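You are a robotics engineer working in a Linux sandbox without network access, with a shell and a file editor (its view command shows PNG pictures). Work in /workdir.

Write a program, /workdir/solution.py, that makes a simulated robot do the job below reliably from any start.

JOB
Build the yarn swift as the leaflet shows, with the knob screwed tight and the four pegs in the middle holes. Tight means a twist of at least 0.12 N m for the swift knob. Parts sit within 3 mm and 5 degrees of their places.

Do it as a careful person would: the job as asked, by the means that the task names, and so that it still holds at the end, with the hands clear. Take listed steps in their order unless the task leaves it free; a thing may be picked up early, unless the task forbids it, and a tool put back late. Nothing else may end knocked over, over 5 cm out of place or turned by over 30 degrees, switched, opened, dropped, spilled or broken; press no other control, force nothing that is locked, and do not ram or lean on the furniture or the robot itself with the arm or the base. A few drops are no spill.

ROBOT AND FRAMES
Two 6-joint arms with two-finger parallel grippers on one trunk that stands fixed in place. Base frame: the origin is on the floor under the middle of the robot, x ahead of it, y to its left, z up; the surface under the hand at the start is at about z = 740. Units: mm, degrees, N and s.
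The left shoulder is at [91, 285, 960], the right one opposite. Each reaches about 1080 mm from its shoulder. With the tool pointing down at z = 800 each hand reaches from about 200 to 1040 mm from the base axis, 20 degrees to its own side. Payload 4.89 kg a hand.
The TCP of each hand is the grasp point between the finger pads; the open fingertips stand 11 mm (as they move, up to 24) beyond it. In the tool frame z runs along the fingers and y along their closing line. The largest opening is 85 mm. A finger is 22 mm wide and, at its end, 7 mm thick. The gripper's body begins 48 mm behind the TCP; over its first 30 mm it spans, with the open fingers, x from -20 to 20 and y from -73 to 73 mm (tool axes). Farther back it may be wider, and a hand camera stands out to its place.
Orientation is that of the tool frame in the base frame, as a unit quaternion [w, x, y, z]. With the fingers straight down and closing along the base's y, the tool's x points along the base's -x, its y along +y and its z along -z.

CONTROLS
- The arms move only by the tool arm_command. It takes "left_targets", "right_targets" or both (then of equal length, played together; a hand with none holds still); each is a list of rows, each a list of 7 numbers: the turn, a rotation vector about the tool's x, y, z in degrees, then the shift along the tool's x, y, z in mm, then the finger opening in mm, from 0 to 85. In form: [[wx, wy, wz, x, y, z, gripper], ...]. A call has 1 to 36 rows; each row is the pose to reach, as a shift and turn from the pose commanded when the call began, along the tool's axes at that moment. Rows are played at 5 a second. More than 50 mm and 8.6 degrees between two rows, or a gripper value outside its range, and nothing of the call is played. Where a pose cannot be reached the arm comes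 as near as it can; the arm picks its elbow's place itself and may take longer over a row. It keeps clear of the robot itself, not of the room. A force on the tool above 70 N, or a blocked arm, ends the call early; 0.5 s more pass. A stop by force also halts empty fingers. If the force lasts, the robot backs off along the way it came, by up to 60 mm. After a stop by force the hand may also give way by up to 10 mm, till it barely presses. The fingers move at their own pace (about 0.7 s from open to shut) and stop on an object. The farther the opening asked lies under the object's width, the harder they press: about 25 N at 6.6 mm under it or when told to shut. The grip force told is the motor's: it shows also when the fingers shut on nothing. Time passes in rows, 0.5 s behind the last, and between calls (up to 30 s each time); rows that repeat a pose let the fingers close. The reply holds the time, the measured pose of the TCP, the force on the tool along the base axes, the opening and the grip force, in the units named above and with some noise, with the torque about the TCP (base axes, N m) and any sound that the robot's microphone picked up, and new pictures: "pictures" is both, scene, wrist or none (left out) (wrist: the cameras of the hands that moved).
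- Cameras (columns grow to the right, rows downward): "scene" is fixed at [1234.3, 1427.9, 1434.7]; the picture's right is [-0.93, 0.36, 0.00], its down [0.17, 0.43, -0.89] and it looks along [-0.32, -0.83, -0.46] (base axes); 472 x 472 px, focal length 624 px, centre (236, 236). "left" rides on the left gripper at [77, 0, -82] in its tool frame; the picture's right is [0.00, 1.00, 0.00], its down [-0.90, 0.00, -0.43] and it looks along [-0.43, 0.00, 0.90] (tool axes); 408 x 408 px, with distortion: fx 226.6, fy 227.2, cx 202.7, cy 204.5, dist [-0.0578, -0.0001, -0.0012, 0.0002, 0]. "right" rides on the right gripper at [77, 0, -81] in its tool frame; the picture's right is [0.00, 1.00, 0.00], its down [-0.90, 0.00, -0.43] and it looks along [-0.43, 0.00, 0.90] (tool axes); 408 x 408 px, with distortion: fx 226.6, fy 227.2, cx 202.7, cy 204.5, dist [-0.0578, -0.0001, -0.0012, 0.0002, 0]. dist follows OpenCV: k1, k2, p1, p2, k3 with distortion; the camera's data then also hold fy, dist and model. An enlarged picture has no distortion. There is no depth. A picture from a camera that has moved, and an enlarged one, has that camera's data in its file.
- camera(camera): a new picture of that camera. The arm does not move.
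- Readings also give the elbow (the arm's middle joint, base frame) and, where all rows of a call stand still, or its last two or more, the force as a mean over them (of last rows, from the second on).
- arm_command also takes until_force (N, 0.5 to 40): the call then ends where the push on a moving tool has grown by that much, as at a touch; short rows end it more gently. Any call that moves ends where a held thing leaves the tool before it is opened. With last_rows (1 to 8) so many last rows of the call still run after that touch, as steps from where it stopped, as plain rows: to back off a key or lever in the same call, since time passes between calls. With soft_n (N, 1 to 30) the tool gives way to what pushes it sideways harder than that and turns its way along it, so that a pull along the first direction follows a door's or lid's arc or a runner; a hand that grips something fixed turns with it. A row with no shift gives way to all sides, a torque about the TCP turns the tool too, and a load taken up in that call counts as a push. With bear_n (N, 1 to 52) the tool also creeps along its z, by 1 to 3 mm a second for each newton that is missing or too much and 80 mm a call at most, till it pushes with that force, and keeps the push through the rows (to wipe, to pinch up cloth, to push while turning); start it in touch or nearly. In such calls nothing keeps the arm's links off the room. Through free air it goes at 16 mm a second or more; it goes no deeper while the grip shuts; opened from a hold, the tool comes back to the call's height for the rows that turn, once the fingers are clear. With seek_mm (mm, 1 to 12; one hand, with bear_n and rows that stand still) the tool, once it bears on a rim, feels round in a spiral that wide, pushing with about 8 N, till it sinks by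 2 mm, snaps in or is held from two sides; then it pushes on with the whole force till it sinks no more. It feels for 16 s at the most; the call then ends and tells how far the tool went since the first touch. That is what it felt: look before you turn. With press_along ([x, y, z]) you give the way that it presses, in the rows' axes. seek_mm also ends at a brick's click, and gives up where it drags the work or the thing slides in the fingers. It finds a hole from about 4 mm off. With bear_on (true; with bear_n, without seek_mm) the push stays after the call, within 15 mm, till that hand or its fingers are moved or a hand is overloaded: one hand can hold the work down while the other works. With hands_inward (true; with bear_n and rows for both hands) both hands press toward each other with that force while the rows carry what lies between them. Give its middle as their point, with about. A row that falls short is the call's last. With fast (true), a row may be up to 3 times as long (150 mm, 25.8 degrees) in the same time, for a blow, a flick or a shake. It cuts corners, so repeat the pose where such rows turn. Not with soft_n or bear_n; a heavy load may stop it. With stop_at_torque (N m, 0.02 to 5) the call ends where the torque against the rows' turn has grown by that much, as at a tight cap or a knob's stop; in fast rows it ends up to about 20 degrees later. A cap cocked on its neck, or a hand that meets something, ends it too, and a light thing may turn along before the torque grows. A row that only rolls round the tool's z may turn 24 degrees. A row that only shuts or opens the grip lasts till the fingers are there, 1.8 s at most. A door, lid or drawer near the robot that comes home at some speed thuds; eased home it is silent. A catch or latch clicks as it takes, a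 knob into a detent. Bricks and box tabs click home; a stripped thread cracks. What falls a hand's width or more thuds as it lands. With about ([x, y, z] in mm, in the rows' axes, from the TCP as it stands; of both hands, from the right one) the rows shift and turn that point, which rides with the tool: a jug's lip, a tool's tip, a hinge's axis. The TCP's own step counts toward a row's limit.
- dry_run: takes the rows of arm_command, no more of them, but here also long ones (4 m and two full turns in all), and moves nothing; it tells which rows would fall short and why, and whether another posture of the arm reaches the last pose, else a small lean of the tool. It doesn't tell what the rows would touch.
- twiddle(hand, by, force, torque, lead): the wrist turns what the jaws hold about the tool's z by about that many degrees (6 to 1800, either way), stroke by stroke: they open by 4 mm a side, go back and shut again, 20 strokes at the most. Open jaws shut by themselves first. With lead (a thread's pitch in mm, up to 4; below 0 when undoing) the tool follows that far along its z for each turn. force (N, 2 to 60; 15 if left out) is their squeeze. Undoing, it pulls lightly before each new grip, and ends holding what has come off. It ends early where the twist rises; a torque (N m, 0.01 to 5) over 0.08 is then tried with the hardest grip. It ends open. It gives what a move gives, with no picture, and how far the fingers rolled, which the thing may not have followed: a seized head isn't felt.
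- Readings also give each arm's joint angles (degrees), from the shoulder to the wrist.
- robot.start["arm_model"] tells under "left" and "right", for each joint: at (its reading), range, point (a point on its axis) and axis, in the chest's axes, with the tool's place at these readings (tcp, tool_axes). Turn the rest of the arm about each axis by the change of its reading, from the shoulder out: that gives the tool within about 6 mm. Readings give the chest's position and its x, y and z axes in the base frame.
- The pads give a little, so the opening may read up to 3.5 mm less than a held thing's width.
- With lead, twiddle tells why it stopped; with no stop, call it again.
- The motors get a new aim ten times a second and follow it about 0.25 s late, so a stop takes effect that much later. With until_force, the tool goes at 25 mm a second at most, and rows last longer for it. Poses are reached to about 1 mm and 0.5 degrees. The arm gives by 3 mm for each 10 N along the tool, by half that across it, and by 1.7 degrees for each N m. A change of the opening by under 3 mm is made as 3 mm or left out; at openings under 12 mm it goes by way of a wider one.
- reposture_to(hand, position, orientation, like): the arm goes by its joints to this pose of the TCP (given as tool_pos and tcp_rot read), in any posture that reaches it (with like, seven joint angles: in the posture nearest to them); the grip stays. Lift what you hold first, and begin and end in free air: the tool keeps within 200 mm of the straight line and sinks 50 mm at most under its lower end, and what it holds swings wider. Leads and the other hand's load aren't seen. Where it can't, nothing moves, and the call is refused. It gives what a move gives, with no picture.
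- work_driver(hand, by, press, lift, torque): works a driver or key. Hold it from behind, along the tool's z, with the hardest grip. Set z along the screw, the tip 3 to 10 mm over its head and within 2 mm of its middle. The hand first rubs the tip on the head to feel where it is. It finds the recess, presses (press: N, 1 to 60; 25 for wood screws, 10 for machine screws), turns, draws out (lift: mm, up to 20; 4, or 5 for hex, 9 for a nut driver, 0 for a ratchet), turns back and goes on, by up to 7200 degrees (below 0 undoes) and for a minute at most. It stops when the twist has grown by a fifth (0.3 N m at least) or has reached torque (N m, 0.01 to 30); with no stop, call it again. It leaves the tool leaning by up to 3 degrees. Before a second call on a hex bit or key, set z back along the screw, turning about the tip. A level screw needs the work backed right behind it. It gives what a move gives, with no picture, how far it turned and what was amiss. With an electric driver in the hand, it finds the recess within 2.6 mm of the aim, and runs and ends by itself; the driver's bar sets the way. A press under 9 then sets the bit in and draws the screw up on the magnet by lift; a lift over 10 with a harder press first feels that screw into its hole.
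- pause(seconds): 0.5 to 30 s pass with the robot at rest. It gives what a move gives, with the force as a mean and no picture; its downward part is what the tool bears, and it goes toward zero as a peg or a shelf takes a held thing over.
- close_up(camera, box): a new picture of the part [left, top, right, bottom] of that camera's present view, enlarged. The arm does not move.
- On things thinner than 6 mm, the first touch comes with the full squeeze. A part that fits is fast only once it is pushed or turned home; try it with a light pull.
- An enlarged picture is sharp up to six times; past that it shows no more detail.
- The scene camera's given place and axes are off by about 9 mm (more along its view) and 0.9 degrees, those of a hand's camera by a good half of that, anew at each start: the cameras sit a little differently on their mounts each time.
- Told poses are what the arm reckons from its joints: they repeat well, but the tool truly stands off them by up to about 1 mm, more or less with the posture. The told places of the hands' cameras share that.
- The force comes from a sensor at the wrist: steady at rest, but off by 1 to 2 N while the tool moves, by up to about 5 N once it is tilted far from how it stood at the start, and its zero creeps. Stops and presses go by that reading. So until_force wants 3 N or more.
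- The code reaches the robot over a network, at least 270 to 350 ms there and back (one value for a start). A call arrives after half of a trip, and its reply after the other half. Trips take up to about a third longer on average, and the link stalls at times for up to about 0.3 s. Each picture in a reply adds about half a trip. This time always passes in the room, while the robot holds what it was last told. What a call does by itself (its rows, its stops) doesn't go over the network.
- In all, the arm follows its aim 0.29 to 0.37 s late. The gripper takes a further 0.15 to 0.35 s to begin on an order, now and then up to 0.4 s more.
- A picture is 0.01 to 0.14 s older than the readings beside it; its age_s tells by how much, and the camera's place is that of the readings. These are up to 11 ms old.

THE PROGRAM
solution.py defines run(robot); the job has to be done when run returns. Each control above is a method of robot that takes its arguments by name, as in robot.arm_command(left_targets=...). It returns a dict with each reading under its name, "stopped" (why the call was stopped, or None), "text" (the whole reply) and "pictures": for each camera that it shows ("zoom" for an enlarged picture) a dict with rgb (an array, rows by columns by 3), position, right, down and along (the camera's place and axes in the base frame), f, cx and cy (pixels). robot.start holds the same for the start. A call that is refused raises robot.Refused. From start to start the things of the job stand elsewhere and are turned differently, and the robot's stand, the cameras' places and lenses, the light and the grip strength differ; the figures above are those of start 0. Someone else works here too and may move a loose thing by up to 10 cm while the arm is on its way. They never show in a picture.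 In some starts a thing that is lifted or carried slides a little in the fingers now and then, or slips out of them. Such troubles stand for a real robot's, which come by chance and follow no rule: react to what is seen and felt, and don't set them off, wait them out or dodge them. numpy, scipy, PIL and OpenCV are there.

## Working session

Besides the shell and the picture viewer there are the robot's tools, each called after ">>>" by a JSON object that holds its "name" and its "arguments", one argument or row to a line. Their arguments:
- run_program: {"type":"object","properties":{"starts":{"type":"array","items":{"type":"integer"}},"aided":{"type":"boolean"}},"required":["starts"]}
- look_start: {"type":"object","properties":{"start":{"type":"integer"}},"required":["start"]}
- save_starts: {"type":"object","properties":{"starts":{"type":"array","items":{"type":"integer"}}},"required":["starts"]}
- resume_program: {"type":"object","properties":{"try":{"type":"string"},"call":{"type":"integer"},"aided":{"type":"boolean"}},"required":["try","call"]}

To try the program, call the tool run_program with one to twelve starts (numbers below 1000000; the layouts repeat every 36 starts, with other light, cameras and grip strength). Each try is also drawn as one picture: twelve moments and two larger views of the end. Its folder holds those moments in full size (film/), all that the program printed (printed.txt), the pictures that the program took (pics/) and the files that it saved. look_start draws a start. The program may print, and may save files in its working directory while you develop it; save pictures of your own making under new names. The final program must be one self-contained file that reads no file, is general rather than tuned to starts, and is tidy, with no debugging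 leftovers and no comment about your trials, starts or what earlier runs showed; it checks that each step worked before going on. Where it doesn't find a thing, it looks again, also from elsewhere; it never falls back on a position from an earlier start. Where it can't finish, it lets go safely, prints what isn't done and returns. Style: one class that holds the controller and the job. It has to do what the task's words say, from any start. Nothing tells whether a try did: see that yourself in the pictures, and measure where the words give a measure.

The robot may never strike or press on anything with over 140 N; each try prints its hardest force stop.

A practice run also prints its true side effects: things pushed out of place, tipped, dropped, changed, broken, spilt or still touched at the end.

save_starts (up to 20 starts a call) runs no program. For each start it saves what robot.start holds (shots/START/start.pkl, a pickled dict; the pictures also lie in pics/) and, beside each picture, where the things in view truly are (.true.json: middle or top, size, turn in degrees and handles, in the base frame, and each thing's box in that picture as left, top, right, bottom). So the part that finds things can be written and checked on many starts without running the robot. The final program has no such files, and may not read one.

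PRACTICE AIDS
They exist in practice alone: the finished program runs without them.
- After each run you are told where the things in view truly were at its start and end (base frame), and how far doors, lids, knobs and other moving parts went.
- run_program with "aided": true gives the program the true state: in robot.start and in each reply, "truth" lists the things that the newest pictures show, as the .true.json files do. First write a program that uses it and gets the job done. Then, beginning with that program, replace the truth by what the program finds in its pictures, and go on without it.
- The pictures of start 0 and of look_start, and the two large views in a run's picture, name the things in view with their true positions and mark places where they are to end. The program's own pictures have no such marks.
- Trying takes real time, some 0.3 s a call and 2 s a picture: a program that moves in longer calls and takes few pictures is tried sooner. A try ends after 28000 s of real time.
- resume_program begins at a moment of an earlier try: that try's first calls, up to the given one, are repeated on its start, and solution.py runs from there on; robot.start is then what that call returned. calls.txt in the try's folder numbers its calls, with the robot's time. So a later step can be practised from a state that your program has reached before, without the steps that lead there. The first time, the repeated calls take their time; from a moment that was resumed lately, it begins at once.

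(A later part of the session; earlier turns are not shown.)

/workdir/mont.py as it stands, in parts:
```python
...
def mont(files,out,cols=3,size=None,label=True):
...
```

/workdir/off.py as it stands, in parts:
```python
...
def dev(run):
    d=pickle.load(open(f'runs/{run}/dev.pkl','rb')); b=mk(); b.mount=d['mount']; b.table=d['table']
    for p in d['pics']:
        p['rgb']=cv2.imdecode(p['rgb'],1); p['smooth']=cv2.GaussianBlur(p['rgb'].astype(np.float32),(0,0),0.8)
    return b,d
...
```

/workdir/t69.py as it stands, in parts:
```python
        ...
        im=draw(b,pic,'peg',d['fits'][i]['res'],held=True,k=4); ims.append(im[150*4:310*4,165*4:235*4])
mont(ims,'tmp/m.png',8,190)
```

```bash
cd /workdir && sed -n 330,760p src/d_job.py
```

```text
        last = self.loose.get(kind)
        for pic in self.overviews(last):
            seen = self.loose_arms(pic)
            arms = seen + [arm for arm in arms if all(self.apart(arm, other) > 15 for other in seen)]
            arms.sort(key=lambda arm: (arm.kind != kind, self.apart(arm, last or self.base)))
            if len(arms) >= count and arms[0].kind != kind:
                pic = self.look_down(arms[0].p, 330, -1)
                arms[0].kind = kind if self.notch_side(pic, arms[0]) == kind else 'arm'
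            found = bool(arms) and arms[0].kind != mate
            if count == 2 and len(arms) > found:
                self.loose[mate] = self.thing(mate, arms[-1].p, arms[-1].R)
            if found:
                self.loose.pop(kind, None)
                self.loose[arms[0].kind] = arms[0]
            on_edge = len(arms) < count and self.find_arm_on_edge(pic, arms)
            if on_edge:
                self.loose.pop(mate if found else kind, None)
                self.loose[on_edge.kind] = on_edge
                return on_edge, mate if found else kind, pic
            if found:
                return arms[0], kind, pic
        raise RuntimeError(f'the {kind} is nowhere to be seen')

    def arm_hold(self, arm, side, offset, roll, lean):
        """The pose of the hand on an arm, offset from its middle, the fingers pointing to that."""
        _, width, height = self.SIZE[arm.kind]
        R = self.axes((90 + 90 * side, roll, lean))
        tips = np.vstack([self.corners([(-11, 11), (-gap / 2 - 7, gap / 2 + 7), [self.fingertip(gap)]])
                          for gap in (width, width + 14)])
        rise = -(tips @ R[2]).min() - 8
        way = side * arm.R[:, 0]
        return (arm.p + arm.R @ ([-offset * side, 0, height - 9] + R[:, 2] * rise / R[2, 2]),
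                np.array([self.bearing(way) + 180, roll, lean + np.degrees(np.arcsin(way[2]))]))

    def in_reach(self, arm):
        return any(self.posture(*self.arm_hold(arm, side, 34, 0, 30), spare=22) is not None for side in (1, -1))

    def best_arm_hold(self, arm, offsets, rolls, leans, points=None):
        manners = itertools.product((1, -1), offsets, rolls, leans)
        offers = [(m[1] / 15 + 2 * abs(m[2]) + (m[3] - 30) / 3, *self.arm_hold(arm, *m), m) for m in manners]
        points = self.obstacles(arm) if points is None else points
        return self.best_pose(offers, self.SIZE[arm.kind][1] + 14, points, 45)

    def take_arm(self, arm, hold):
        p, attitude, manner = hold
        lies_flat = arm.p[2] < self.table + 21 and self.tilt(arm) < 1
        self.set_fingers(self.SIZE[arm.kind][1] + 14)
        self.travel(p + 45 * UP, attitude)
        views = [(self.look(), arm.kind)]
        near = self.fit(views, arm, (5, 5, 4, 0, 0 if lies_flat else 3, 2), 10)
        if lies_flat and abs(near.p[2] - arm.p[2]) < 3:
            near.p[2] = arm.p[2]
        if near.match < 0.8:
            near = max(near, self.fit(views, arm, (5, 5, 4, 10, 3, 2), 10), key=lambda fit: fit.match)
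        if near.match < 0.4 if arm.kind == 'arm on edge' else near.pieces < 3:
            raise self.setback(f'the {arm.kind} is no longer where it was')
        # An arm that lies aslant rolls level between the pads.
        near = self.arm_along(arm.kind, self.middle(near), near.R[:, 0])
        p, exact = self.arm_hold(near, *manner)
        self.take(near, p, attitude + (exact - attitude + 180) % 360 - 180, short=10)

    def fetch_arm(self, kind):
        """Picks an arm up beside its notch, having laid it better first if the hand cannot get there."""
        for _ in range(5):
            arm, meant, pic = self.find_arm(kind)
            if arm.kind == 'arm on edge':
                self.lay_flat(arm, meant)
                continue
            hold = self.best_arm_hold(arm, [34], [0], (30, 35))
            if hold:
                self.take_arm(arm, hold)
                self.lift(40, pace=12, rest=0)
                if arm.kind == kind:
                    return
                self.turn_over()
                self.put_back()
                continue
            place = None if self.in_reach(arm) else self.nearer_place(arm, self.ground(pic))
            other = self.loose.get(self.ARMS[kind == 'lower arm'])
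            if not place:
                self.shift_arm(arm, self.free_place(arm))
            elif other and self.arm_distance(place, other) < 25:
                self.shift_arm(other, self.free_place(other, place))
            else:
                self.shift_arm(arm, place)
        raise RuntimeError(f'the {kind} cannot be brought into reach')

    def arm_distance(self, arm, other):
        edges = other.p + self.corners([np.linspace(-190, 190, 39), (-16, 16), [9]]) @ other.R.T
        return self.box_distance((edges - arm.p) @ arm.R, ((-190, 190), (-16, 16), (-99, 99)))

    def shifted(self, arm, across, along, turn=0):
        """The arm moved toward the robot, across its length and along it, and laid level."""
        R = self.turned(self.bearing(arm.R[:, 0]))
        toward = np.sign(R.T @ (self.shoulder - arm.p))
        return self.thing(arm.kind, arm.p + R @ ([along, across, 0] * toward), self.turned(turn) @ R)

    def nearer_place(self, arm, ground):
        """The nearest place on the same surface where the arm can be taken by its middle, or None."""
        on_board = arm.p[2] > self.table + 4
        surface = ground.grid[ground.covered if on_board else ground.bare]
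        for across, along in sorted(itertools.product(range(0, 161, 10), range(0, 101, 10)), key=np.linalg.norm):
            place = self.shifted(arm, across, along)
            if (across or along) and self.in_reach(place):
                under = abs((surface - place.p) @ place.R)
                if not across or ((under[:, 0] < 60) & (under[:, 1] < 20)).sum() > 0.85 * 120 * 40 / 9:
                    return place
        return None

    def free_place(self, arm, wanted=None):
        """Bare table where an arm can wait, in reach and out of the way of the place wanted."""
        ground = self.ground(self.look_down((arm.p + self.base.p) / 2, 420))
        free, bare = self.depth_in(ground, ~ground.covered), self.depth_in(ground, ground.bare)
        stations = np.linspace(-190, 190, 39)
        places = []
        for across, along, turn in itertools.product(range(-240, 241, 8), range(-180, 181, 20),
                                                     (0, -6, 6, -12, 12, -30, 30, -60, 60, 90)):
            place = self.shifted(arm, across, along, turn)
            place.p[2] = self.table
            line = place.p + np.outer(stations, place.R[:, 0])
            room = (free(line) - np.where(abs(stations) < 95, 34, 16)).min()
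            if room > 2 and bare(line[11:-11]).min() > 12:
                from_base = min(np.linalg.norm(line - self.base.p, axis=1).min(), 200)
                cost = 0.05 * (abs(along) + abs(across)) + 0.3 * abs(turn) - 5 * min(room, 14) - 0.3 * from_base
                places.append((cost, place))
        others = self.obstacles(arm)
        for _, place in sorted(places, key=lambda place: place[0]):
            if self.in_reach(place) and (not wanted or self.arm_distance(place, wanted) > 30):
                if self.best_arm_hold(place, [34], [0], (30, 35), others):
                    return place
        raise RuntimeError(f'there is no room to lay the {arm.kind} aside')

    def shift_arm(self, arm, place):
        """Carries an arm to a place; one that can only be held by its end is slid there."""
        hold = self.best_arm_hold(arm, (34, 55, 75), range(-8, 9, 2), (30, 35))
        if hold:
            self.take_arm(arm, hold)
            self.lift(30, pace=12, rest=0)
            side, *manner = hold[2]
            ends = [self.arm_hold(place, way, *manner) for way in (side, -side)]
            self.put_down(*min(ends, key=lambda end: max(self.awkwardness(*end, 46, self.obstacles(), 30), 20)))
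            return
        hold = self.best_arm_hold(arm, (75, 110, 150, 170), range(-20, 21, 2), (30, 40))
        if not hold:
            self.nudge(arm)
            return
        self.take_arm(arm, hold)
        self.move(self.pose()[0] + (place.p - arm.p) * [1, 1, 0] + UP, pace=5, until_force=12)
        self.loose[arm.kind] = self.thing(arm.kind, np.r_[self.release().p[:2], place.p[2]], arm.R)

    def holding_arm(self, middle, attitude):
        """The pose of the hand in which the held arm has its middle at this point."""
        return middle - self.axes(attitude) @ self.middle(self.held), np.array(attitude, float)

    def lay_flat(self, arm, kind):
        """Tips an arm that lies on its edge over on to bare table, so that its notch is as this kind has it."""
        hold = self.best_arm_hold(arm, (45, 65, 85), range(-12, 13, 4), (30, 35))
        if not hold:
            self.nudge(arm)
            return
        place = self.free_place(arm)
        self.take_arm(arm, hold)
        self.lift(30, pace=12, rest=0)
        side, _, _, lean = hold[2]
        roll = 42 * side * (1 if kind == 'upper arm' else -1)
        way = self.bearing(place.R[:, 0])
        ends = [self.holding_arm(place.p + 18 * UP, (way + yaw, roll, lean)) for yaw in (0, 180)]
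        self.put_down(*min(ends, key=lambda end: self.awkwardness(*end, 18, self.obstacles(), 30)))

    def turn_over(self):
        """Turns the held arm upside down: the right hand takes it, and the two hands change sides."""
        middle = self.shoulder * [1, 0, 0] + [500, 0, self.table + 250]
        load, lean, roll = self.held, self.carrying(UP, 0)[1][2], 35

        def left(roll, back=0):
            p, attitude = self.holding_arm(middle, (90, roll, lean))
            return p - back * self.axes(attitude)[:, 2], attitude

        def right(back=0):
            return middle - [0, 48, 0] - (14 + back) * self.axes((90, roll, -20))[:, 2], (90, roll, -20)

        way = [left(-55), left(-55, 110), left(35, 110), left(35, 30), left(35)]
        self.travel(*way[0])
        try:
            there = [self.move_right(*right(back), 50) for back in (120, 30, 0)][-1]
            if not (there and self.move_right(*right(), 0) and 13 < self.reading['right_finger_gap'] < 22):
                raise RuntimeError('the right hand does not get hold of the arm')
            self.held, roll = None, -55
            self.set_fingers(60)
            self.move(*way[1])
            self.move_right(*right(), 0)
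            for pose in way[2:]:
                self.move(*pose)
            self.held = load
            self.set_fingers(0)
        finally:
            self.move_right(*right(), 50)
            self.move_right(*right(120), 50)
            self.park_right_hand()

    # ------------------------------------------------------------------ steps 2 to 6: the spindle

    def check_load(self, pic):
        """Measures how the load lies in the fingers now, for it may have slid."""
        load = self.in_hand()
        _, width, height = self.SIZE[load.kind]
        if load.kind in self.ARMS:
            seen = self.fit([(pic, load.kind)], load, (5, 0.5, 3, 0, 3, 0.3), 10, held=True)
            sure = seen.pieces >= 2
        else:
            views = [(self.enlarge(pic, load.p + height * UP, width / 2 + 10), load.kind)]
            seen = self.fit(views, load, (1, 0.5, 1, 0, 0, 0), 8, held=True)
            if seen.match < 0.7:
                tilted = self.fit(views, seen, (4, 0.5, 4, 1, 8, 0), 8, held=True)
                seen = tilted if tilted.match > max(seen.match + 0.1, 0.78) else seen
            sure = seen.match > 0.5
        if sure:
            self.note_in_hand(seen)

    def fit_built_arms(self, pic):
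        return [self.fit([(pic, 'arm')], self.built[kind], (5, 5, 0.8, 0, 0, 3), 12)
                for kind in self.ARMS if kind in self.built]

    def check_spindle(self, pic):
        """Measures the spindle's place from close by. False if the swift is not where it was."""
        if 'lower arm' in self.built:
            arm = max(self.fit_built_arms(pic), key=lambda arm: arm.pieces)
            if arm.pieces < 3:
                return False
            self.note_arm(arm)
        else:
            base = self.fit([(pic, 'base')], self.base, (5, 5, 0, 0, 0, 0), 12)
            if base.match < 0.5:
                return False
            self.note_swift(base.p)
        close = self.enlarge(pic, self.base.p + 76 * UP, 15)
        tip = self.fit([(close, 'spindle')], self.base, (1, 1, 0, 0, 0, 0), 2)
        if tip.match > 0.7:
            self.note_swift(tip.p)
        return True

    def line_up(self, yaws):
        """Brings the load to just over the spindle's tip; yaws() gives the ways the hand may face."""
        aside = [0, 30, 0] if self.held.kind in self.ARMS else [-25, 0, 0]
        hover = 45 if self.held.kind in self.ARMS else 28
        for _ in range(3):
            tip = self.base.p + self.SPINDLE * UP
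            offers = [(cost, *self.carrying(tip - 15 * UP, yaw)) for cost, yaw in yaws()]
            choice = self.best_pose(offers, self.gap(), self.obstacles(self.base), hover + 15)
            if not choice:
                raise RuntimeError('the hand cannot get over the spindle')
            p, attitude = choice
            self.travel(p + (hover + 15) * UP + self.axes(attitude) @ aside, attitude)
            pic = self.look()
            self.check_load(pic)
            if self.check_spindle(pic):
                yaw = attitude[0]
                if self.held.kind == 'upper arm':
                    across = self.bearing(self.in_hand().R.T @ self.built['lower arm'].R[:, 0])
                    yaw = self.attitude()[0] + across % 180 - 90
                p, attitude = self.carrying(self.base.p + (self.SPINDLE + 3) * UP, yaw)
                self.move(p + 12 * UP, attitude, pace=20, rest=0)
                self.settle(p, attitude)
                return
            self.find_swift()
        raise RuntimeError('the spindle cannot be made out')

    def slide_on(self):
        """Lowers the load down the spindle, feeling for the way where it catches, and lets go."""
        kind = self.held.kind
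        seat = self.table + self.SEAT[kind]
        down = [float(x) for x in -self.pose()[1][2]]
        for force, feel in ((4, 0), (8, 0), (8, 3), (8, 2)):
            if feel:
                self.command(np.zeros((8, 6)), bear_n=6, seek_mm=feel, press_along=down)
            if self.in_hand().p[2] > seat + 2:
                self.lift(seat - 3 - self.in_hand().p[2], pace=2.5, until_force=force)
            if self.in_hand().p[2] < seat + (4 if kind != 'bush' else 10):
                break
        if self.in_hand().p[2] > seat + (12 if kind != 'upper arm' else 7):
            raise RuntimeError(f'the {kind} does not go down the spindle')
        self.note_swift(self.release().p)

    def height_on_spindle(self, kind):
        """From over the spindle: how far the bush, collar or knob stands over its seat; inf if it is not there."""
        _, width, height = self.SIZE[kind]
        self.set_fingers(60)
        pic = self.look()
        if not self.check_spindle(pic):
            raise RuntimeError('the spindle cannot be made out')
        seat = self.thing(kind, self.base.p + self.SEAT[kind] * UP)
        close = self.enlarge(pic, seat.p + height * UP, width / 2 + 12)
        seen = self.fit([(close, kind)], seat, (0.2, 0.2, 8, 0, 0, 0), 8)
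        return seen.p[2] - seat.p[2] if seen.match > 0.5 and seen.p[2] > seat.p[2] - 6 else np.inf

    def along_arms(self):
        """The ways the hand can face so that its camera sees holes on both sides."""
        if 'upper arm' not in self.built:
            return [(0, yaw) for yaw in range(0, 360, 15)]
        return [(0, self.bearing(self.built['upper arm'].R[:, 0]) + yaw) for yaw in range(0, 360, 90)]

    def go_over_spindle(self, height):
        offers = [(0, self.base.p + height * UP, (yaw, 0, 0)) for _, yaw in self.along_arms()]
        choice = self.best_pose(offers, 60, self.obstacles(), 0)
        if not choice:
            raise RuntimeError('the hand cannot get over the spindle')
        self.travel(*choice)

    def fit_disc(self, kind, again):
        """Steps 2 and 5: the bush or the collar goes on the spindle."""
        off = np.inf
        if again and not self.held:
            self.find_swift()
        if kind == 'bush':
            self.make_room()
        if again and not self.held:
            self.go_over_spindle(140)
            off = self.height_on_spindle(kind)
        if off > 3.5:
            if not self.held:
                self.fetch_disc(kind)
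            self.line_up(self.along_arms)
            self.slide_on()
            self.loose[kind] = self.thing(kind, self.base.p)
            if self.height_on_spindle(kind) > 3.5:
                raise RuntimeError(f'the {kind} is not on its seat')
        self.note_built(kind)

    def note_built(self, kind, R=np.eye(3)):
        self.loose.pop(kind, None)
        self.built[kind] = self.thing(kind, self.base.p + self.SEAT[kind] * UP, R)

    def cross_costs(self, centre, yaws, mate=None):
        """For each yaw of the hand: how awkward it is to lay the first arm so, and its mate across it."""
        points = self.beside_the_cross()
        pickup = mate and self.best_arm_hold(mate, [34], [0], (30, 35), points)
        laying, costs = {}, []
        for yaw in {(yaw + turn) % 360 for yaw in yaws for turn in (0, 90, 270)}:
            arm = self.thing('lower arm', centre + self.SEAT['lower arm'] * UP, self.turned(yaw))
            laying[yaw] = self.awkwardness(*self.arm_hold(arm, -1, 34, 0, 33), 46, points, 80)
        for yaw in yaws:
            arm = self.thing('lower arm', centre + self.SEAT['lower arm'] * UP, self.turned(yaw))
            local = (points - arm.p) @ arm.R
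            room = min(self.box_distance(local, ((-190, 190), (-16, 16), (-30, 130))),
                       self.box_distance(local, ((-16, 16), (-190, 190), (-30, 130))))
            cost = max(30 - room, 0) + 3 * max(12 - room, 0) + min(laying[(yaw + turn) % 360] for turn in (90, 270))
            if mate:
                cost += 2 * max(25 - self.arm_distance(arm, mate), 0)
            if pickup:
                cost += 2 * max(22 - self.clearance(*pickup[:2], 46, self.cloud(arm)), 0)
            costs.append(laying[yaw] + cost)
        return costs

    def arm_ways(self):
        """The ways the hand may face with an arm. The first arm leaves room for the cross and its mate."""
        if 'lower arm' in self.built:
            return [(0, self.bearing(self.built['lower arm'].R[:, 1]) + yaw) for yaw in (0, 180)]
        yaws = range(0, 360, 5)
        return list(zip(self.cross_costs(self.base.p, yaws, self.loose.get('upper arm')), yaws))

    def arm_is_on(self, kind):
        """Looks, from two sides if need be, whether the arm lies on its seat, and notes it if so."""
        for pic in itertools.islice(self.overviews(self.base), 2):
            arms = [arm for arm in self.arms_on_seat(pic) if self.apart(arm, self.base) < 10]
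            if kind == 'lower arm' and arms:
                self.note_swift(arms[0].p)
                self.note_built(kind, self.turned(self.bearing(arms[0].R[:, 0])))
                return True
            if len(arms) == 2 and self.apart(*arms) < 4 and abs(arms[0].R[:, 0] @ arms[1].R[:, 0]) < 0.06:
                self.note_built(kind, self.turned(90) @ self.built['lower arm'].R)
                self.note_arm(arms[0])
                return True
        return False

    def fit_arm(self, kind, again):
        """Steps 3 and 4: the arm with its notch up, then the other one crosswise into it."""
        if self.held and self.held.kind != kind:
            self.put_back()
        if again and not self.held:
            self.find_swift()
            if self.arm_is_on(kind):
                return
        if kind == 'lower arm':
            self.make_room()
        if not self.held:
            self.fetch_arm(kind)
        self.line_up(self.arm_ways)
        self.slide_on()
        if not self.arm_is_on(kind):
            self.loose[kind] = self.thing(kind, self.base.p)
            raise RuntimeError(f'the {kind} is not on its seat')

    def start_knob(self):
        """Turns the knob on to its thread, tries it with a light pull, and only then lets go."""
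        pan = self.pan(self.base.p)
        self.line_up(lambda: [way for way in self.along_arms() if 58 < (way[1] - pan) % 360 < 160])
        self.lift(-14, pace=1, until_force=4)
        turns = [[*-8 * k * self.held.R[:, 2], 0, 0, 0] for k in range(1, 27)]
        self.command(turns, bear_n=4, about=[float(x) for x in self.held.p])
        if not self.lift(6, pace=0.7, until_force=3):
            raise RuntimeError('the knob has not caught its thread')
        self.loose['knob'] = self.release()

    def screw_knob(self, again):
        """Step 6: the knob is started on the thread and turned till it is tight."""
        off = np.inf
        if again and not self.held:
            self.find_swift()
            self.go_over_spindle(155)
            off = self.height_on_spindle('knob')
        if off > 9:
            if not self.held:
                self.fetch_disc('knob')
            self.start_knob()
            self.go_over_spindle(155)
            off = self.height_on_spindle('knob')
            if off > 9:
                raise RuntimeError('the knob is not on its thread')
        knob = self.thing('knob', self.base.p + (self.SEAT['knob'] + max(off, 0)) * UP)
        self.set_fingers(48)
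        self.take(knob, knob.p + (7.5 + self.fingertip(32)) * UP, self.attitude() * [1, 0, 0])
        self.held, stopped = None, None
        for _ in range(5):
            self.reading = self.robot.twiddle(hand='left', by=1800, lead=self.PITCH, torque=self.TIGHT)
            self.opening, stopped = self.gap(), self.reading['stopped']
            if stopped:
                break
        self.lift(45, pace=20)
        self.find_swift()
        self.go_over_spindle(155)
        if 'torque asked' not in (stopped or '') or self.height_on_spindle('knob') > 4.5:
```

```bash
cd /workdir && cat src/b_sight.py
```

```text
    # ------------------------------------------------------------------ geometry

    @staticmethod
    def heading(yaw):
        return np.array([np.cos(np.radians(yaw)), np.sin(np.radians(yaw)), 0.0])

    @staticmethod
    def bearing(vector):
        return np.degrees(np.arctan2(vector[1], vector[0]))

    @staticmethod
    def turned(yaw, tilt=0):
        return Rotation.from_euler('ZY', [yaw, -tilt], degrees=True).as_matrix()

    @staticmethod
    def axes(attitude):
        yaw, roll, lean = attitude
        return Rotation.from_euler('ZXY', [yaw, roll, lean + 180], degrees=True).as_matrix()

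    @staticmethod
    def ring(radius, height, x=0.0, count=48):
        a = np.arange(count) * 2 * np.pi / count
        return np.stack([x + radius * np.cos(a), radius * np.sin(a), np.full(count, height)], 1)

    @staticmethod
    def corners(box):
        return np.array(list(itertools.product(*box)), float)

    @staticmethod
    def fingertip(gap):
        """How far the fingertips stand beyond the TCP at this opening."""
        return 57.15 * np.sqrt(1 - (gap / 114.3 - 0.1028) ** 2) - 32.85

    def thing(self, kind, p, R=np.eye(3)):
        return Record(kind=kind, p=np.array(p, float), R=R)

    def pointing(self, kind, p, down):
        """A thing whose axis, from its top to its underside, runs along down."""
        tilt = np.degrees(np.arctan2(np.hypot(*down[:2]), -down[2]))
        return self.thing(kind, p, self.turned(self.bearing(down), tilt))

    def arm_along(self, kind, middle, way):
        R = self.turned(self.bearing(way), np.degrees(np.arctan2(way[2], np.hypot(*way[:2]))))
        return self.thing(kind, middle - self.SIZE[kind][2] / 2 * R[:, 2], R)

    @staticmethod
    def apart(thing, other):
        return np.linalg.norm((thing.p - other.p)[:2])

    @staticmethod
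    def tilt(thing):
        return np.degrees(np.arccos(np.clip(thing.R[2, 2], -1, 1)))

    def box(self, kind):
        length, width, height = self.SIZE[kind]
        heights = (-self.TIP, 9.5) if kind == 'peg' else (0, height)
        return (-length / 2, length / 2), (-width / 2, width / 2), heights

    def middle(self, thing):
        return thing.p + np.mean(self.box(thing.kind)[2]) * thing.R[:, 2]

    def in_hand(self):
        """The held thing in the base frame."""
        p, R = self.pose()
        return self.thing(self.held.kind, p + R @ self.held.p, R @ self.held.R)

    def note_in_hand(self, thing):
        p, R = self.pose()
        self.held = self.thing(thing.kind, R.T @ (thing.p - p), R.T @ thing.R)

    # ------------------------------------------------------------------ pictures

    def look(self):
        return self.prepared(self.robot.camera(camera='left')['pictures']['left'])

    def enlarge(self, pic, point, radius):
        """A close-up of the ball of this radius round a point of the present view."""
        size = len(pic['rgb'])
        half = float(np.clip(radius * self.scale(pic, point), 34, 130))
        u, v = np.clip(self.project(pic, point), half, size - half)
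        box = [int(round(edge)) for edge in (u - half, v - half, u + half, v + half)]
        return self.prepared(self.robot.close_up(camera='left', box=box)['pictures']['zoom'])

    def prepared(self, pic):
        """The picture with what belongs to it: camera axes, hand pose, opening and load."""
        u, _, vt = np.linalg.svd(np.array([pic['right'], pic['down'], pic['along']], float))
        return dict(pic, axes=u @ vt, pose=self.pose(), gap=self.gap(),
                    load=self.in_hand() if self.held else None,
                    smooth=cv2.GaussianBlur(pic['rgb'].astype(np.float32), (0, 0), 0.8))

    def camera(self, pic, mount=None):
        """True place and axes of the camera, given the shift and turn it has on its mount."""
        mount = self.mount if mount is None else mount
        turn = Rotation.from_rotvec(mount[3:], degrees=True).as_matrix()
        return pic['position'] + pic['axes'].T @ mount[:3], turn @ pic['axes']

    def project(self, pic, points, mount=None):
        eye, axes = self.camera(pic, mount)
        v = (points - eye) @ axes.T
        depth = np.maximum(v[..., 2], 1)
        x, y = np.clip(v[..., 0] / depth, -2, 2), np.clip(v[..., 1] / depth, -2, 2)
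        if 'dist' in pic:
            k1, k2, p1, p2, k3 = pic['dist']
            r = x * x + y * y
            near = np.minimum(r, 2.5)
            k = 1 + near * (k1 + near * (k2 + near * k3))
            x, y = (x * k + 2 * p1 * x * y + p2 * (r + 2 * x * x),
                    y * k + 2 * p2 * x * y + p1 * (r + 2 * y * y))
        return np.stack([pic['cx'] + pic['f'] * x, pic['cy'] + pic.get('fy', pic['f']) * y], -1) - 0.5

    def scale(self, pic, point):
        """Pixels to the millimetre at a point."""
        eye, axes = self.camera(pic)
        return pic['f'] / max((point - eye) @ axes[2], 40)

    def at_height(self, pic, point, z):
        """The point at height z that the picture shows in the same place."""
        eye = self.camera(pic)[0]
        return eye + (point - eye) * (z - eye[2]) / (point[..., 2:] - eye[2])

    def unhidden(self, pic, with_load=True):
        """Mask of the pixels that neither the hand nor its load covers."""
        p, R = pic['pose']
        half, tip = pic['gap'] / 2, self.fingertip(pic['gap'])
        finger = self.corners([(-11.5, 11.5), (half, half + 14), (tip - 39, tip + 0.5)])
        links = np.vstack([self.corners([(-14, 19), (half + 3, half + 24), (tip - 39, tip - 42)]),
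                           self.corners([(-14, 20), (max(half - 20, 6), half + 36), (-52, -60)])])
        palm = self.corners([(-15, 15), (0, 45), (-52, -60)])
        clouds = [p + (c * [1, side, 1]) @ R.T for c in (finger, links, palm) for side in (1, -1)]
        if with_load and pic['load']:
            load = pic['load']
            cloud = self.corners(self.box(load.kind))
            clouds.append(load.p + np.vstack([cloud * [k, 1, 1] for k in (1, 0.6, 0.3)]) @ load.R.T)
        mask = np.ones(pic['rgb'].shape[:2], np.uint8)
        for cloud in clouds + pic.get('covers', []):
            cv2.fillConvexPoly(mask, cv2.convexHull(self.project(pic, cloud).round().astype(np.int32)), 0)
        return cv2.erode(mask, np.ones((5, 5), np.uint8), borderValue=0)

    def under_cross(self, pic, points):
        """Which of these points the arms on the spindle hide."""
        hidden = np.zeros(len(points), bool)
        for arm, level in itertools.product(filter(None, map(self.built.get, self.ARMS)), (0, 18)):
            local, eye = (points - arm.p) @ arm.R, (self.camera(pic)[0] - arm.p) @ arm.R
            share = (level - local[:, 2:]) / (eye[2] - local[:, 2:])
            hidden |= (share[:, 0] > 0) & (abs(local + share * (eye - local))[:, :2] < (192, 18)).all(1)
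        return hidden

    @staticmethod
    def sample(image, uv):
        uv = uv.astype(np.float32)
        return cv2.remap(image, uv[..., 0], uv[..., 1], cv2.INTER_LINEAR)

    def plan_view(self, pic, z, pitch):
        """The picture laid on a level plane: grid points, their colours, and which are seen."""
        eye, axes = self.camera(pic)
        middle = eye + axes[2] * (z - eye[2]) / axes[2][2]
        steps = np.arange(-1.1 * (eye[2] - z), 1.1 * (eye[2] - z), pitch)
        grid = middle + np.stack(np.meshgrid(steps, steps, [0.0]), -1)[:, :, 0]
        uv = self.project(pic, grid)
        return grid, self.sample(pic['smooth'], uv), self.sample(self.unhidden(pic), uv) > 0

    # ------------------------------------------------------------------ fitting outlines

    def outline(self, pic, kind, p, R, mount=None, held=False):
        """The visible outline, piece by piece, as (points in the thing's frame, pixels, normals)."""
        loops, hulls = [], []
        clouds = [np.vstack([self.ring(r, z, count=120 if r > 30 else 40) for r, z in solid])
                  for solid in self.SOLIDS.get(kind, ())]
        for cloud in [self.corners(self.box(kind))] if kind == 'arm on edge' else clouds:
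            uv = self.project(pic, p + cloud @ R.T, mount).astype(np.float32)
            order = cv2.convexHull(uv, returnPoints=False)[:, 0]
            hulls.append(uv[order])
            order = np.r_[order, order[0]]
            way = np.r_[0, np.cumsum(np.linalg.norm(np.diff(uv[order], axis=0), axis=1))]
            at = np.linspace(0, way[-1], int(np.clip(way[-1] / 2, 24, 110)), endpoint=False)
            loops.append(np.stack([np.interp(at, way, column) for column in cloud[order].T], 1))
        eye_height = (self.camera(pic, mount)[0] - p) @ R[:, 2]
        loops += [self.ring(r, z, x, 72 if r > 9 else 24) for x, r, z in self.RIMS.get(kind, ())
                  if (eye_height > z) == (z > 0)]
        mask, pieces = self.unhidden(pic, not held), []
        for index, points in enumerate(loops):
            uv = self.project(pic, p + points @ R.T, mount)
            along = np.roll(uv, -1, 0) - np.roll(uv, 1, 0)
            normal = along[:, ::-1] * [1, -1] / (np.linalg.norm(along, axis=1)[:, None] + 1e-9)
            keep = self.sample(mask, uv[None])[0] > 0
            if kind == 'peg' and not held or 'fallen' in kind:
                keep &= ~self.under_cross(pic, p + points @ R.T)
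            if kind in self.DISCS and not held:
                keep &= ~self.behind_pegs(self.camera(pic)[0], p + points @ R.T)
            for other, hull in enumerate(hulls):
                if other != index < len(hulls):
                    keep &= [cv2.pointPolygonTest(hull, tuple(map(float, q)), True) < -1 for q in uv]
            if keep.sum() >= 8:
                pieces.append((points[keep], uv[keep], normal[keep]))
        if pieces and 'arm' not in kind:
            pieces = [tuple(np.vstack(part) for part in zip(*pieces))]
        return pieces

    @staticmethod
    def edge_image(pic, kind):
        """Bare steel mirrors its surroundings, so it is told by hue more than by brightness."""
        image = pic['smooth']
        return image - 0.7 * image.mean(2, keepdims=True) if kind == 'spindle' else image

    @staticmethod
    def best_shift(image, uv, normal, reach):
        """The whole-pixel shift that lays an outline best on the picture's edges."""
        pad = ((reach + 1, reach + 1), (reach + 1, reach + 1), (0, 0))
        gy, gx = (np.pad(g, pad) for g in np.gradient(cv2.GaussianBlur(image, (0, 0), 1), axis=(0, 1)))
        score = 0
        for (u, v), (nu, nv) in zip(uv.round().astype(int) + 1, normal):
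            window = np.s_[v:v + 2 * reach + 1, u:u + 2 * reach + 1]
            across = np.linalg.norm(gx[window] * nu + gy[window] * nv, axis=2)
            along = np.linalg.norm(gy[window] * nu - gx[window] * nv, axis=2)
            edge = np.maximum(across - along, 0)
            score = score + edge / (edge + 8)
        row, column = np.unravel_index(np.argmax(score), score.shape)
        return np.array([column, row]) - reach

    def edges(self, image, uv, normal, reach):
        """For each outline point: how far along its normal the edge lies, and whether there is one."""
        steps = np.arange(-reach - 1, reach + 1.01, 0.5)
        line = uv[:, None] + steps[None, :, None] * normal[:, None]
        aside = (normal[:, ::-1] * [1, -1])[:, None]
        left, middle, right = (self.sample(image, line + k * aside) for k in (-1, 0, 1))
        profile = (left + middle + right) / 3
        slope = np.linalg.norm(profile[:, 2:] - profile[:, :-2], axis=2)
        peak = np.zeros(slope.shape, bool)
        peak[:, 1:-1] = (slope[:, 1:-1] >= slope[:, :-2]) & (slope[:, 1:-1] >= slope[:, 2:])
        steps, rows = steps[1:-1], np.arange(len(uv))
        best = np.argmax(slope * peak * np.exp(-0.5 * (steps / reach) ** 2), 1).clip(1, len(steps) - 2)
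        a, b, c = (slope[rows, best + k] for k in (-1, 0, 1))
        slant = np.linalg.norm(left - right, axis=2)[rows, best + 1] / 2
        found = peak[rows, best] & (b > 4) & (slant < 0.7 * b)
        return steps[best] + (0.25 * (a - c) / np.minimum(a - 2 * b + c, -1e-6)).clip(-0.5, 0.5), found

    def fit(self, views, thing, spread, slack, held=False, calibrate=False):
        """Lays a thing's outline on one or more views, each a (picture, kind of outline).

        spread tells how far it may lie off (x, y, z and the turns about them, in its own frame),
        slack how far the first, coarse search goes. The answer also holds the share of the outline
        that lies on edges (match, of the worst view), how many pieces of it do (pieces), and the
        length that does, weighted by that share (worth).
        """
        spread = np.r_[spread, np.array([6, 6, 6, 0.7, 0.7, 0.7]) * calibrate]
        free = np.flatnonzero(spread)

        def state(x):
            change = np.zeros(12)
            change[free] = x * spread[free]
            turn = Rotation.from_rotvec(change[3:6], degrees=True).as_matrix()
            return thing.p + thing.R @ change[:3], thing.R @ turn, self.mount + change[6:]

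        def misfit(x, targets):
            p, R, mount = state(x)
            gaps = [((self.project(pic, p + points @ R.T, mount) - goal) * normal).sum(1)
                    for pic, points, goal, normal in targets]
            return np.concatenate([g / np.sqrt(1 + abs(g) / 0.6) for g in gaps] + [x])

        def pieces(x):
            for view, (pic, kind) in enumerate(views):
                for piece in self.outline(pic, kind, *state(x), held):
                    yield (view, pic, self.edge_image(pic, kind), self.scale(pic, thing.p), *piece)

        x = np.zeros(len(free))
        for stage in range(0 if slack else 1, 5):
            targets = []
            for _, pic, image, scale, points, uv, normal in pieces(x):
                if stage == 0:
                    shift = self.best_shift(image, uv, normal, int(min(slack * scale, 110)) + 1)
                    targets.append((pic, points, uv + shift, normal))
                    continue
                reach = max(2.0, min(scale * (1.6, 1.0, 0.7, 0.5)[stage - 1], 10))
                offset, found = self.edges(image, uv, normal, reach)
                targets.append((pic, points[found], (uv + offset[:, None] * normal)[found], normal[found]))
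            if len(free):
                x = least_squares(misfit, x, args=(targets,), max_nfev=15).x
        hits, good, length = [[] for _ in views], 0, 0
        for view, _, image, scale, _, uv, normal in pieces(x):
            near = max(0.8, scale * (0.8 if thing.kind == 'knob' else 0.35))
            offset, found = self.edges(image, uv, normal, 2 * near + 0.5)
            if thing.kind in ('peg', 'arm', *self.ARMS) and found.any():
                offset -= np.clip(np.median(offset[found]), -1.2, 1.2)    # blur makes dark things look smaller
            hit = found & (abs(offset) < near)
            hits[view] += list(hit)
            good += hit.mean() > 0.55
            length += np.linalg.norm(np.diff(uv, axis=0), axis=1).clip(0, 9)[hit[1:]].sum() / scale
        p, R, mount = state(x)
< truncated lines 290-357 >
...       height, found = self.SIZE[kind][2], []
        spots = self.tinted_spots if kind == 'knob' else self.round_spots
        for spot in spots(pic, kind, self.table + 12 + height, 4):
            disc = self.fit([(pic, kind)], self.thing(kind, spot - height * UP), (8, 8, 10, 0, 0, 0), 6)
            if disc.match > 0.6 and -20 < disc.p[2] - self.table < 85:
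                found.append(disc)
        return found

    def disc_guesses(self, pic, kind):
        """Where to look closer for a bush, collar or knob: at those that seem flat, then at patches of its colour."""
        flat = self.spot_discs(pic, kind)
        patches = [self.thing(kind, spot - self.SIZE[kind][2] / 2 * UP)
                   for spot in self.tinted_spots(pic, kind, self.table + 22, 3)]
        return flat + [patch for patch in patches if all(self.apart(patch, disc) > 20 for disc in flat)]

    def fit_fallen_disc(self, pic, disc):
        """The best fit of a bush, collar or knob that leans or lies tipped over about where this one is."""
        middles, fits = [self.middle(disc)], []
        on_cross = self.at_height(pic, middles[0], self.table + 76)
        if 'lower arm' in self.built and self.under_cross(pic, (on_cross - 30 * UP)[None])[0]:
            middles.append(on_cross)
        for middle, tilt in itertools.product(middles, (55, 90, 180) if disc.kind == 'knob' else (25, 55, 90)):
            for way in range(0, 360, 30 if tilt < 180 else 360):
                guess = self.thing(disc.kind, disc.p, self.turned(way, tilt))
                guess.p += middle - self.middle(guess)
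                fits.append(self.fit([(pic, 'fallen ' + disc.kind)], guess, (8, 8, 8, 10, 10, 0), 10))
        return max(fits, key=lambda fit: fit.match * fit.worth)

    @staticmethod
    def dark_wood(pic):
        """For each pixel, from 0 to 1: how much it looks like a peg, redder and darker than the other wood."""
        r, g, b = np.moveaxis(pic['smooth'], 2, 0)
        return ((r / (g + 1) - 1.06) / 0.17).clip(0, 1) * ((205 - g) / 50).clip(0, 1) * (r > 1.2 * b)

    def peg_spots(self, pic, z, downs, on_table=None):
        """Likely pegs with their balls at height z, as (ball, way from the ball to the tip)."""
        grid, _, seen = self.plan_view(pic, z + 55 * downs[0][2], 2.5)
        brown = self.dark_wood(pic) * self.unhidden(pic)
        colour = np.sqrt(pic['smooth'] + 10)
        stations = [(depth, 6.1 + depth / 68, a) for depth in (22, 38, 54, 70, 86, 100) for a in (90, 270)]
        stations += [(0, 9.5, a) for a in range(60, 301, 40)] + [(self.SHOULDER, 6, a) for a in (-30, 30)]
        depth, radius, angle = np.array(stations).T
        maybe = seen & (self.sample(cv2.blur(brown, (5, 5)), self.project(pic, grid)) > 0.4)
        if on_table:
            maybe &= on_table(self.at_height(pic, grid, self.table)) > 9
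        cells = np.flatnonzero(maybe)[:30000]
        score, way = np.zeros(seen.size), np.zeros(seen.size, int)
        for index, down in enumerate(downs if len(cells) else ()):
            balls = grid.reshape(-1, 1, 3)[cells] - 55 * down
            likely = (self.sample(brown, self.project(pic, balls + np.outer([0, 28, 78, 98], down))) > 0.3).sum(1) > 2
            if not likely.any():
                continue
            balls = balls[likely]
            ray = balls - self.camera(pic)[0]
            side = np.cross(down, ray) + 1e-9
            onward = np.cross(ray, side)
            side, onward = (v / np.linalg.norm(v, axis=2, keepdims=True) for v in (side, onward))
            out = np.cos(np.radians(angle))[:, None] * onward + np.sin(np.radians(angle))[:, None] * side
            inner, outer = (self.project(pic, balls + depth[:, None] * down + (radius + k)[:, None] * out)
                            for k in (-2.5, 3))
            step = np.linalg.norm(self.sample(colour, inner) - self.sample(colour, outer), axis=2)
            value = np.zeros(seen.size)
            value[cells[likely]] = (self.sample(brown, inner) * step / (step + 2)).mean(1)
            way[value > score] = index
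            score = np.maximum(score, value)
        spots = self.peaks(score.reshape(seen.shape), np.dstack([grid, way.reshape(seen.shape)]), 11, 0.3, 8)
        return [(spot[:3] - 55 * downs[int(spot[3])], downs[int(spot[3])]) for spot in spots]

    def spot_pegs(self, pic):
        """The pegs that stand in their board."""
        ground, pic, found = self.ground(pic), self.past(pic, self.seated.values()), []
        off_table = self.depth_in(ground, ~(ground.bare | ground.covered))
        for ball, _ in self.peg_spots(pic, self.table + 20 + self.SHOULDER, [-UP]):
            peg = self.fit([(pic, 'seated peg')], self.thing('peg', ball), (6, 6, 1, 0.5, 0.5, 0), 4)
            whole = self.sample(self.unhidden(pic), self.project(pic, peg.p)[None, None]).all()
            distinct = all(self.apart(peg, other) > 25 for other in found)
            if peg.match > 0.72 and whole and distinct and off_table(peg.p) < 60:
                found.append(peg)
        return sorted(found, key=lambda peg: -peg.match)

    def past(self, pic, things):
        """The picture without the parts of it that these things take up."""
        return dict(pic, covers=[self.cloud(thing) for thing in things])

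    def past_pegs(self, pic):
        return self.past(pic, [*self.pegs, *self.seated.values()])

    def behind_pegs(self, eye, points):
        """Which of these points the standing pegs hide from an eye."""
        rays = (points - eye) / np.linalg.norm(points - eye, axis=1)[:, None]
        shafts = [peg.p - depth * UP - eye for peg in self.pegs for depth in np.arange(0, self.SHOULDER, 6)]
        return (np.linalg.norm(np.cross(rays[:, None], np.reshape(shafts, (1, -1, 3))), axis=2) < 12).any(1)

    def fit_fallen_peg(self, pic, peg, thorough=False):
        """The best fit near this peg, taken either way round; but it cannot stand on its ball."""
        guesses = peg, self.pointing('peg', 2 * self.middle(peg) - peg.p, peg.R[:, 2])
        fits = [self.fit([(pic, 'peg')], guess, (8, 8, 8, 6, 6, 0), 8) for guess in guesses]
        if thorough:
            fits += [self.range_peg([pic], fit) for fit in fits if 0.35 < fit.match < 0.85]
        return max(fits, key=lambda fit: fit.worth * (self.tilt(fit) < 155))

    def range_peg(self, pics, peg):
        """The best fit in the pictures, of all the heights and slopes at which the first may show this peg."""
        hinge = np.cross(peg.p - pics[0]['position'], peg.R[:, 2])
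        guesses = [peg]
        for height, swing in itertools.product((9.5, 27, 45, 60, 75, 95, 115, 135, 155, 185), range(-60, 61, 15)):
            ball = self.at_height(pics[0], peg.p, self.table + height)
            down = Rotation.from_rotvec(swing * hinge / np.linalg.norm(hinge), degrees=True).apply(-peg.R[:, 2])
            if -8 < height + self.TIP * down[2] < 110:
                guesses.append(self.pointing('peg', ball, down))
        fits = [self.fit([(pic, 'peg') for pic in pics], guess, (8, 8, 8, 6, 6, 0), 8) for guess in guesses]
        return max(fits, key=lambda fit: fit.worth)

    def spot_fallen_pegs(self, pic):
        """Pegs that lie, lean or stand somewhere on the table, the likeliest first."""
        ground, pic, found = self.ground(pic), self.past_pegs(pic), []
        on_table = self.depth_in(ground, ground.bare | ground.covered)
        lyings = (9.5, 90), (30, 90), (73, 90), (60, 63), (9.5, 117), (110, 38), (140, 15), (155, 0), (185, 0)
        for height, tilt in lyings:
            downs = [-self.turned(way, tilt)[:, 2] for way in range(0, 360, 6 if tilt else 360)]
            for ball, down in self.peg_spots(pic, self.table + height, downs, on_table)[:2]:
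                peg = self.fit_fallen_peg(pic, self.pointing('peg', ball, down))
                axis = self.project(pic, peg.p - np.outer(np.arange(0, self.SHOULDER, 5), peg.R[:, 2]))
                brown = self.sample(self.dark_wood(pic), axis[None]).mean() > 0.6
                clear = peg.match > 0.6 and peg.worth > 70 * self.showing(peg)
                if brown and clear and -15 < peg.p[2] - self.table < 200:
                    found.append(peg)
        return sorted(found, key=lambda peg: -peg.worth / self.showing(peg))

    def showing(self, peg):
        """About what share of a peg's outline is seen from above."""
        return 0.55 + 0.45 * np.sin(np.radians(self.tilt(peg)))

    def arm_guesses(self, pic, z):
        """Where an arm's two middle holes may be, going by the rows of three holes near height z."""
        grid, colour, seen = self.plan_view(pic, z, 1.5)
        red = np.sqrt(colour[..., 0] + 10)
        depth = np.sort(self.disc_means(red, 1.5, 7.5, 12, 8), 0)[1] - self.disc_means(red, 1.5, 0, 3.5)[0]
        holes, eye = self.peaks(depth * seen, grid, 9, 1.0, 60), self.camera(pic)[0]
        rows = [((first + last) / 2, (last - first) / 70) for first, last in itertools.combinations(holes, 2)
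                if 52 < np.linalg.norm(last - first) < 92
                and np.linalg.norm(holes - (first + last) / 2, axis=1).min() < 3]
        for (middle, way), side in itertools.product(rows, (1, -1)):
            apart = np.linalg.norm(middle + np.outer([235, 270, 305], side * way)[:, None] - holes, axis=2)
            index, hole = np.unravel_index(apart.argmin(), apart.shape)
            if apart.min() < 13:
                way = (holes[hole] - middle) / (235 + 35 * index)
                yield [eye + (end - eye) / np.linalg.norm(way) for end in (middle, middle + 270 * way)]
        pairs = [pair for pair in itertools.combinations(rows, 2) if np.linalg.norm(pair[1][0] - pair[0][0]) > 150]
        for pair, slope in itertools.product(pairs, (0, -0.15, 0.15, -0.3, 0.3)):
            line = self.heading(self.bearing(pair[1][0] - pair[0][0]))
            if all(np.linalg.norm(np.cross(way, line)) < 0.1 for _, way in pair):
                along = line * np.sqrt(1 - slope ** 2) + slope * UP
                ends = [eye + (middle - eye) * abs(along @ line - slope * ((middle - eye) @ line) / (z - eye[2]))
                        / np.linalg.norm(way) for middle, way in pair]
                if np.linalg.norm(ends[1] - ends[0] - 270 * along) < 40:
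                    yield ends

    def spot_arms(self, pic, z):
        """The arms whose undersides are near height z."""
        found = []
        for first, last in self.arm_guesses(pic, z + 18):
            way = (last - first) / np.linalg.norm(last - first)
            guess = self.arm_along('arm', (first + last) / 2, way)
            guess.p -= 9 * guess.R[:, 2]
            if any(abs(arm.R[:, 0] @ way) > 0.9 and self.apart(arm, guess) < 25 for arm in found):
                continue
            for pitch in (0, 5) if way[2] == 0 else (5,):
                arm = self.fit([(pic, 'arm')], guess, (5, 5, 8, 0, pitch, 3), 3)
                if arm.pieces >= 4 and arm.match > 0.7:
                    found.append(arm)
                    break
        return found

    def notch_side(self, pic, arm):
        """Which arm it is: the one with its notch up shows two steps across its top."""
        close = self.enlarge(pic, arm.p + 18 * UP, 45)
        across = np.linspace(-11, 11, 12)
        along = np.arange(-26, 26.1, 0.5)
        top = np.stack(np.meshgrid(along, across, [18.0]), -1)[:, :, 0]
        profile = self.sample(close['smooth'], self.project(close, arm.p + top @ arm.R.T))
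        step = np.linalg.norm(np.median(profile[:, 3:] - profile[:, :-3], 0), axis=1)
        at = (along[3:] + along[:-3]) / 2
        steps = [step[abs(at - side * 16.25) < 2].max() for side in (1, -1)]
        return 'lower arm' if min(steps) > 6 and max(steps) > 20 else 'upper arm'

    def spot_arms_on_edge(self, pic):
        """Long, narrow strips of pale wood on the table, the likeliest first."""
        grid, colour, seen = self.plan_view(pic, self.table + 20, 3)
        warmth = (colour[..., 0] - colour[..., 2]).clip(0, 60) * seen
        offsets, scores = np.stack(np.meshgrid(*[np.arange(-210, 211, 3)] * 2), -1), []
        for way in range(0, 180, 2):
            along, across = np.moveaxis(abs(offsets @ self.turned(way)[:2, :2]), 2, 0)
            inside = (along < 186) & (across < 8)
            around = (along < 210) & (across < 34) & ((along > 196) | (across > 22))
            scores.append(cv2.filter2D(warmth, -1, inside / inside.sum() - around / around.sum()))
        spots = self.peaks(np.max(scores, 0), np.dstack([grid, 2 * np.argmax(scores, 0)]), 21, 22, 3)
        guesses = [self.thing('arm on edge', spot[:3] - 20 * UP, self.turned(spot[3])) for spot in spots]
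        arms = [self.fit([(pic, 'arm on edge')], guess, (8, 8, 4, 0, 1, 3), 8) for guess in guesses]
        ground = self.ground(pic)
        on_table = self.depth_in(ground, ground.bare | ground.covered)
        return [arm for arm in arms if arm.match > 0.6 and on_table(arm.p) > 20]

    def notch_to_the_left(self, pic, arm):
        """An arm on edge, with its y axis turned to the side of its notch; None if no notch shows."""
        close = self.enlarge(pic, arm.p + 32 * UP, 70)
        top = np.stack(np.meshgrid(np.arange(-60, 61), (-5.5, -3.5, 3.5, 5.5), [32.0]), -1)[:, :, 0]
        strips = self.sample(close['smooth'], self.project(close, arm.p + top @ arm.R.T)).reshape(2, 2, -1, 3).mean(1)
        other = np.linalg.norm(strips - np.median(strips, 1, keepdims=True), axis=2)
        right, left = ndimage.minimum_filter1d(other, 22)[:, 35:-35].max(1)
        if abs(left - right) < 12:
            return None
        return self.arm_along(arm.kind, self.middle(arm), np.sign(left - right) * arm.R[:, 0])

    def ground(self, pic):
        """Grid points on the table's plane, with masks: bare mat, covered by something, and pale."""
        grid, colour, seen = self.plan_view(pic, self.table, 3)
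        green = (colour[..., 1] > 1.07 * colour[..., 0] + 3) & seen
        green = ndimage.binary_opening(green, iterations=2)
        green = ndimage.binary_closing(green, iterations=3) & seen
        labels, count = ndimage.label(green)
        sizes = ndimage.sum(green, labels, range(count + 1))
        green &= sizes[labels] > 500
        table = np.zeros(green.shape, np.uint8)
        if green.any():
            cv2.fillConvexPoly(table, cv2.convexHull(cv2.findNonZero(green.astype(np.uint8))), 1)
        inner = ndimage.binary_erosion(table, iterations=3)
        pale = (colour.min(2) > 0.82 * colour.max(2)) & (colour.min(2) > 130) & seen & ~green
        return Record(grid=grid, bare=green, covered=inner & seen & ~green, pale=pale)

    @staticmethod
    def depth_in(ground, mask):
        """A function that tells how far points lie inside a mask of the ground."""
        depth = 3 * ndimage.distance_transform_edt(mask)

        def at(points):
            cells = ((points - ground.grid[0, 0]) / 3).round().astype(int).clip(0, len(depth) - 1)
            return depth[cells[..., 1], cells[..., 0]]
        return at
```

```bash
cd /workdir && export OMP_NUM_THREADS=1 OPENBLAS_NUM_THREADS=1 && cat mont.py && cat > t71.py <<'P'
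from off import *
b,d=dev('062_start189')
ims=[]
for i in (42,43,44,45,46,55,56,61):
    p=d['pics'][i]; im=p['rgb'].copy(); cv2.putText(im,f'p{i}',(3,14),0,0.5,(255,255,0),1); ims.append(im)
    print(i,p['position'].round(),p['rgb'].shape)
mont(ims,'tmp/m.png',4)
P
python3 t71.py
```

```text
import sys
from PIL import Image, ImageDraw
def mont(files,out,cols=3,size=None,label=True):
    ims=[Image.open(f).convert('RGB') if isinstance(f,str) else Image.fromarray(f) for f in files]
    if size: ims=[i.resize((size,int(size*i.height/i.width)),Image.LANCZOS) for i in ims]
    w=max(i.width for i in ims);h=max(i.height for i in ims)
    rows=(len(ims)+cols-1)//cols
    M=Image.new('RGB',(w*cols,h*rows))
    for k,i in enumerate(ims):
        if label and isinstance(files[k],str):
            d=ImageDraw.Draw(i); t='/'.join(files[k].split('/')[-3:]); d.rectangle([0,0,6*len(t)+4,12],fill=(0,0,0)); d.text((2,0),t,fill=(255,255,0))
        M.paste(i,((k%cols)*w,(k//cols)*h))
    M.save(out)
if __name__=='__main__':
    mont(sys.argv[4:],sys.argv[1],int(sys.argv[2]),int(sys.argv[3]) or None)
42 [ 927.  465. 1118.] (408, 408, 3)
43 [ 927.  465. 1118.] (408, 408, 3)
44 [942. 231. 972.] (408, 408, 3)
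45 [ 748.  484. 1118.] (408, 408, 3)
46 [ 749.  486. 1118.] (408, 408, 3)
55 [ 684.  378. 1137.] (408, 408, 3)
56 [977. 436. 911.] (408, 408, 3)
61 [ 928.  466. 1117.] (408, 408, 3)
```

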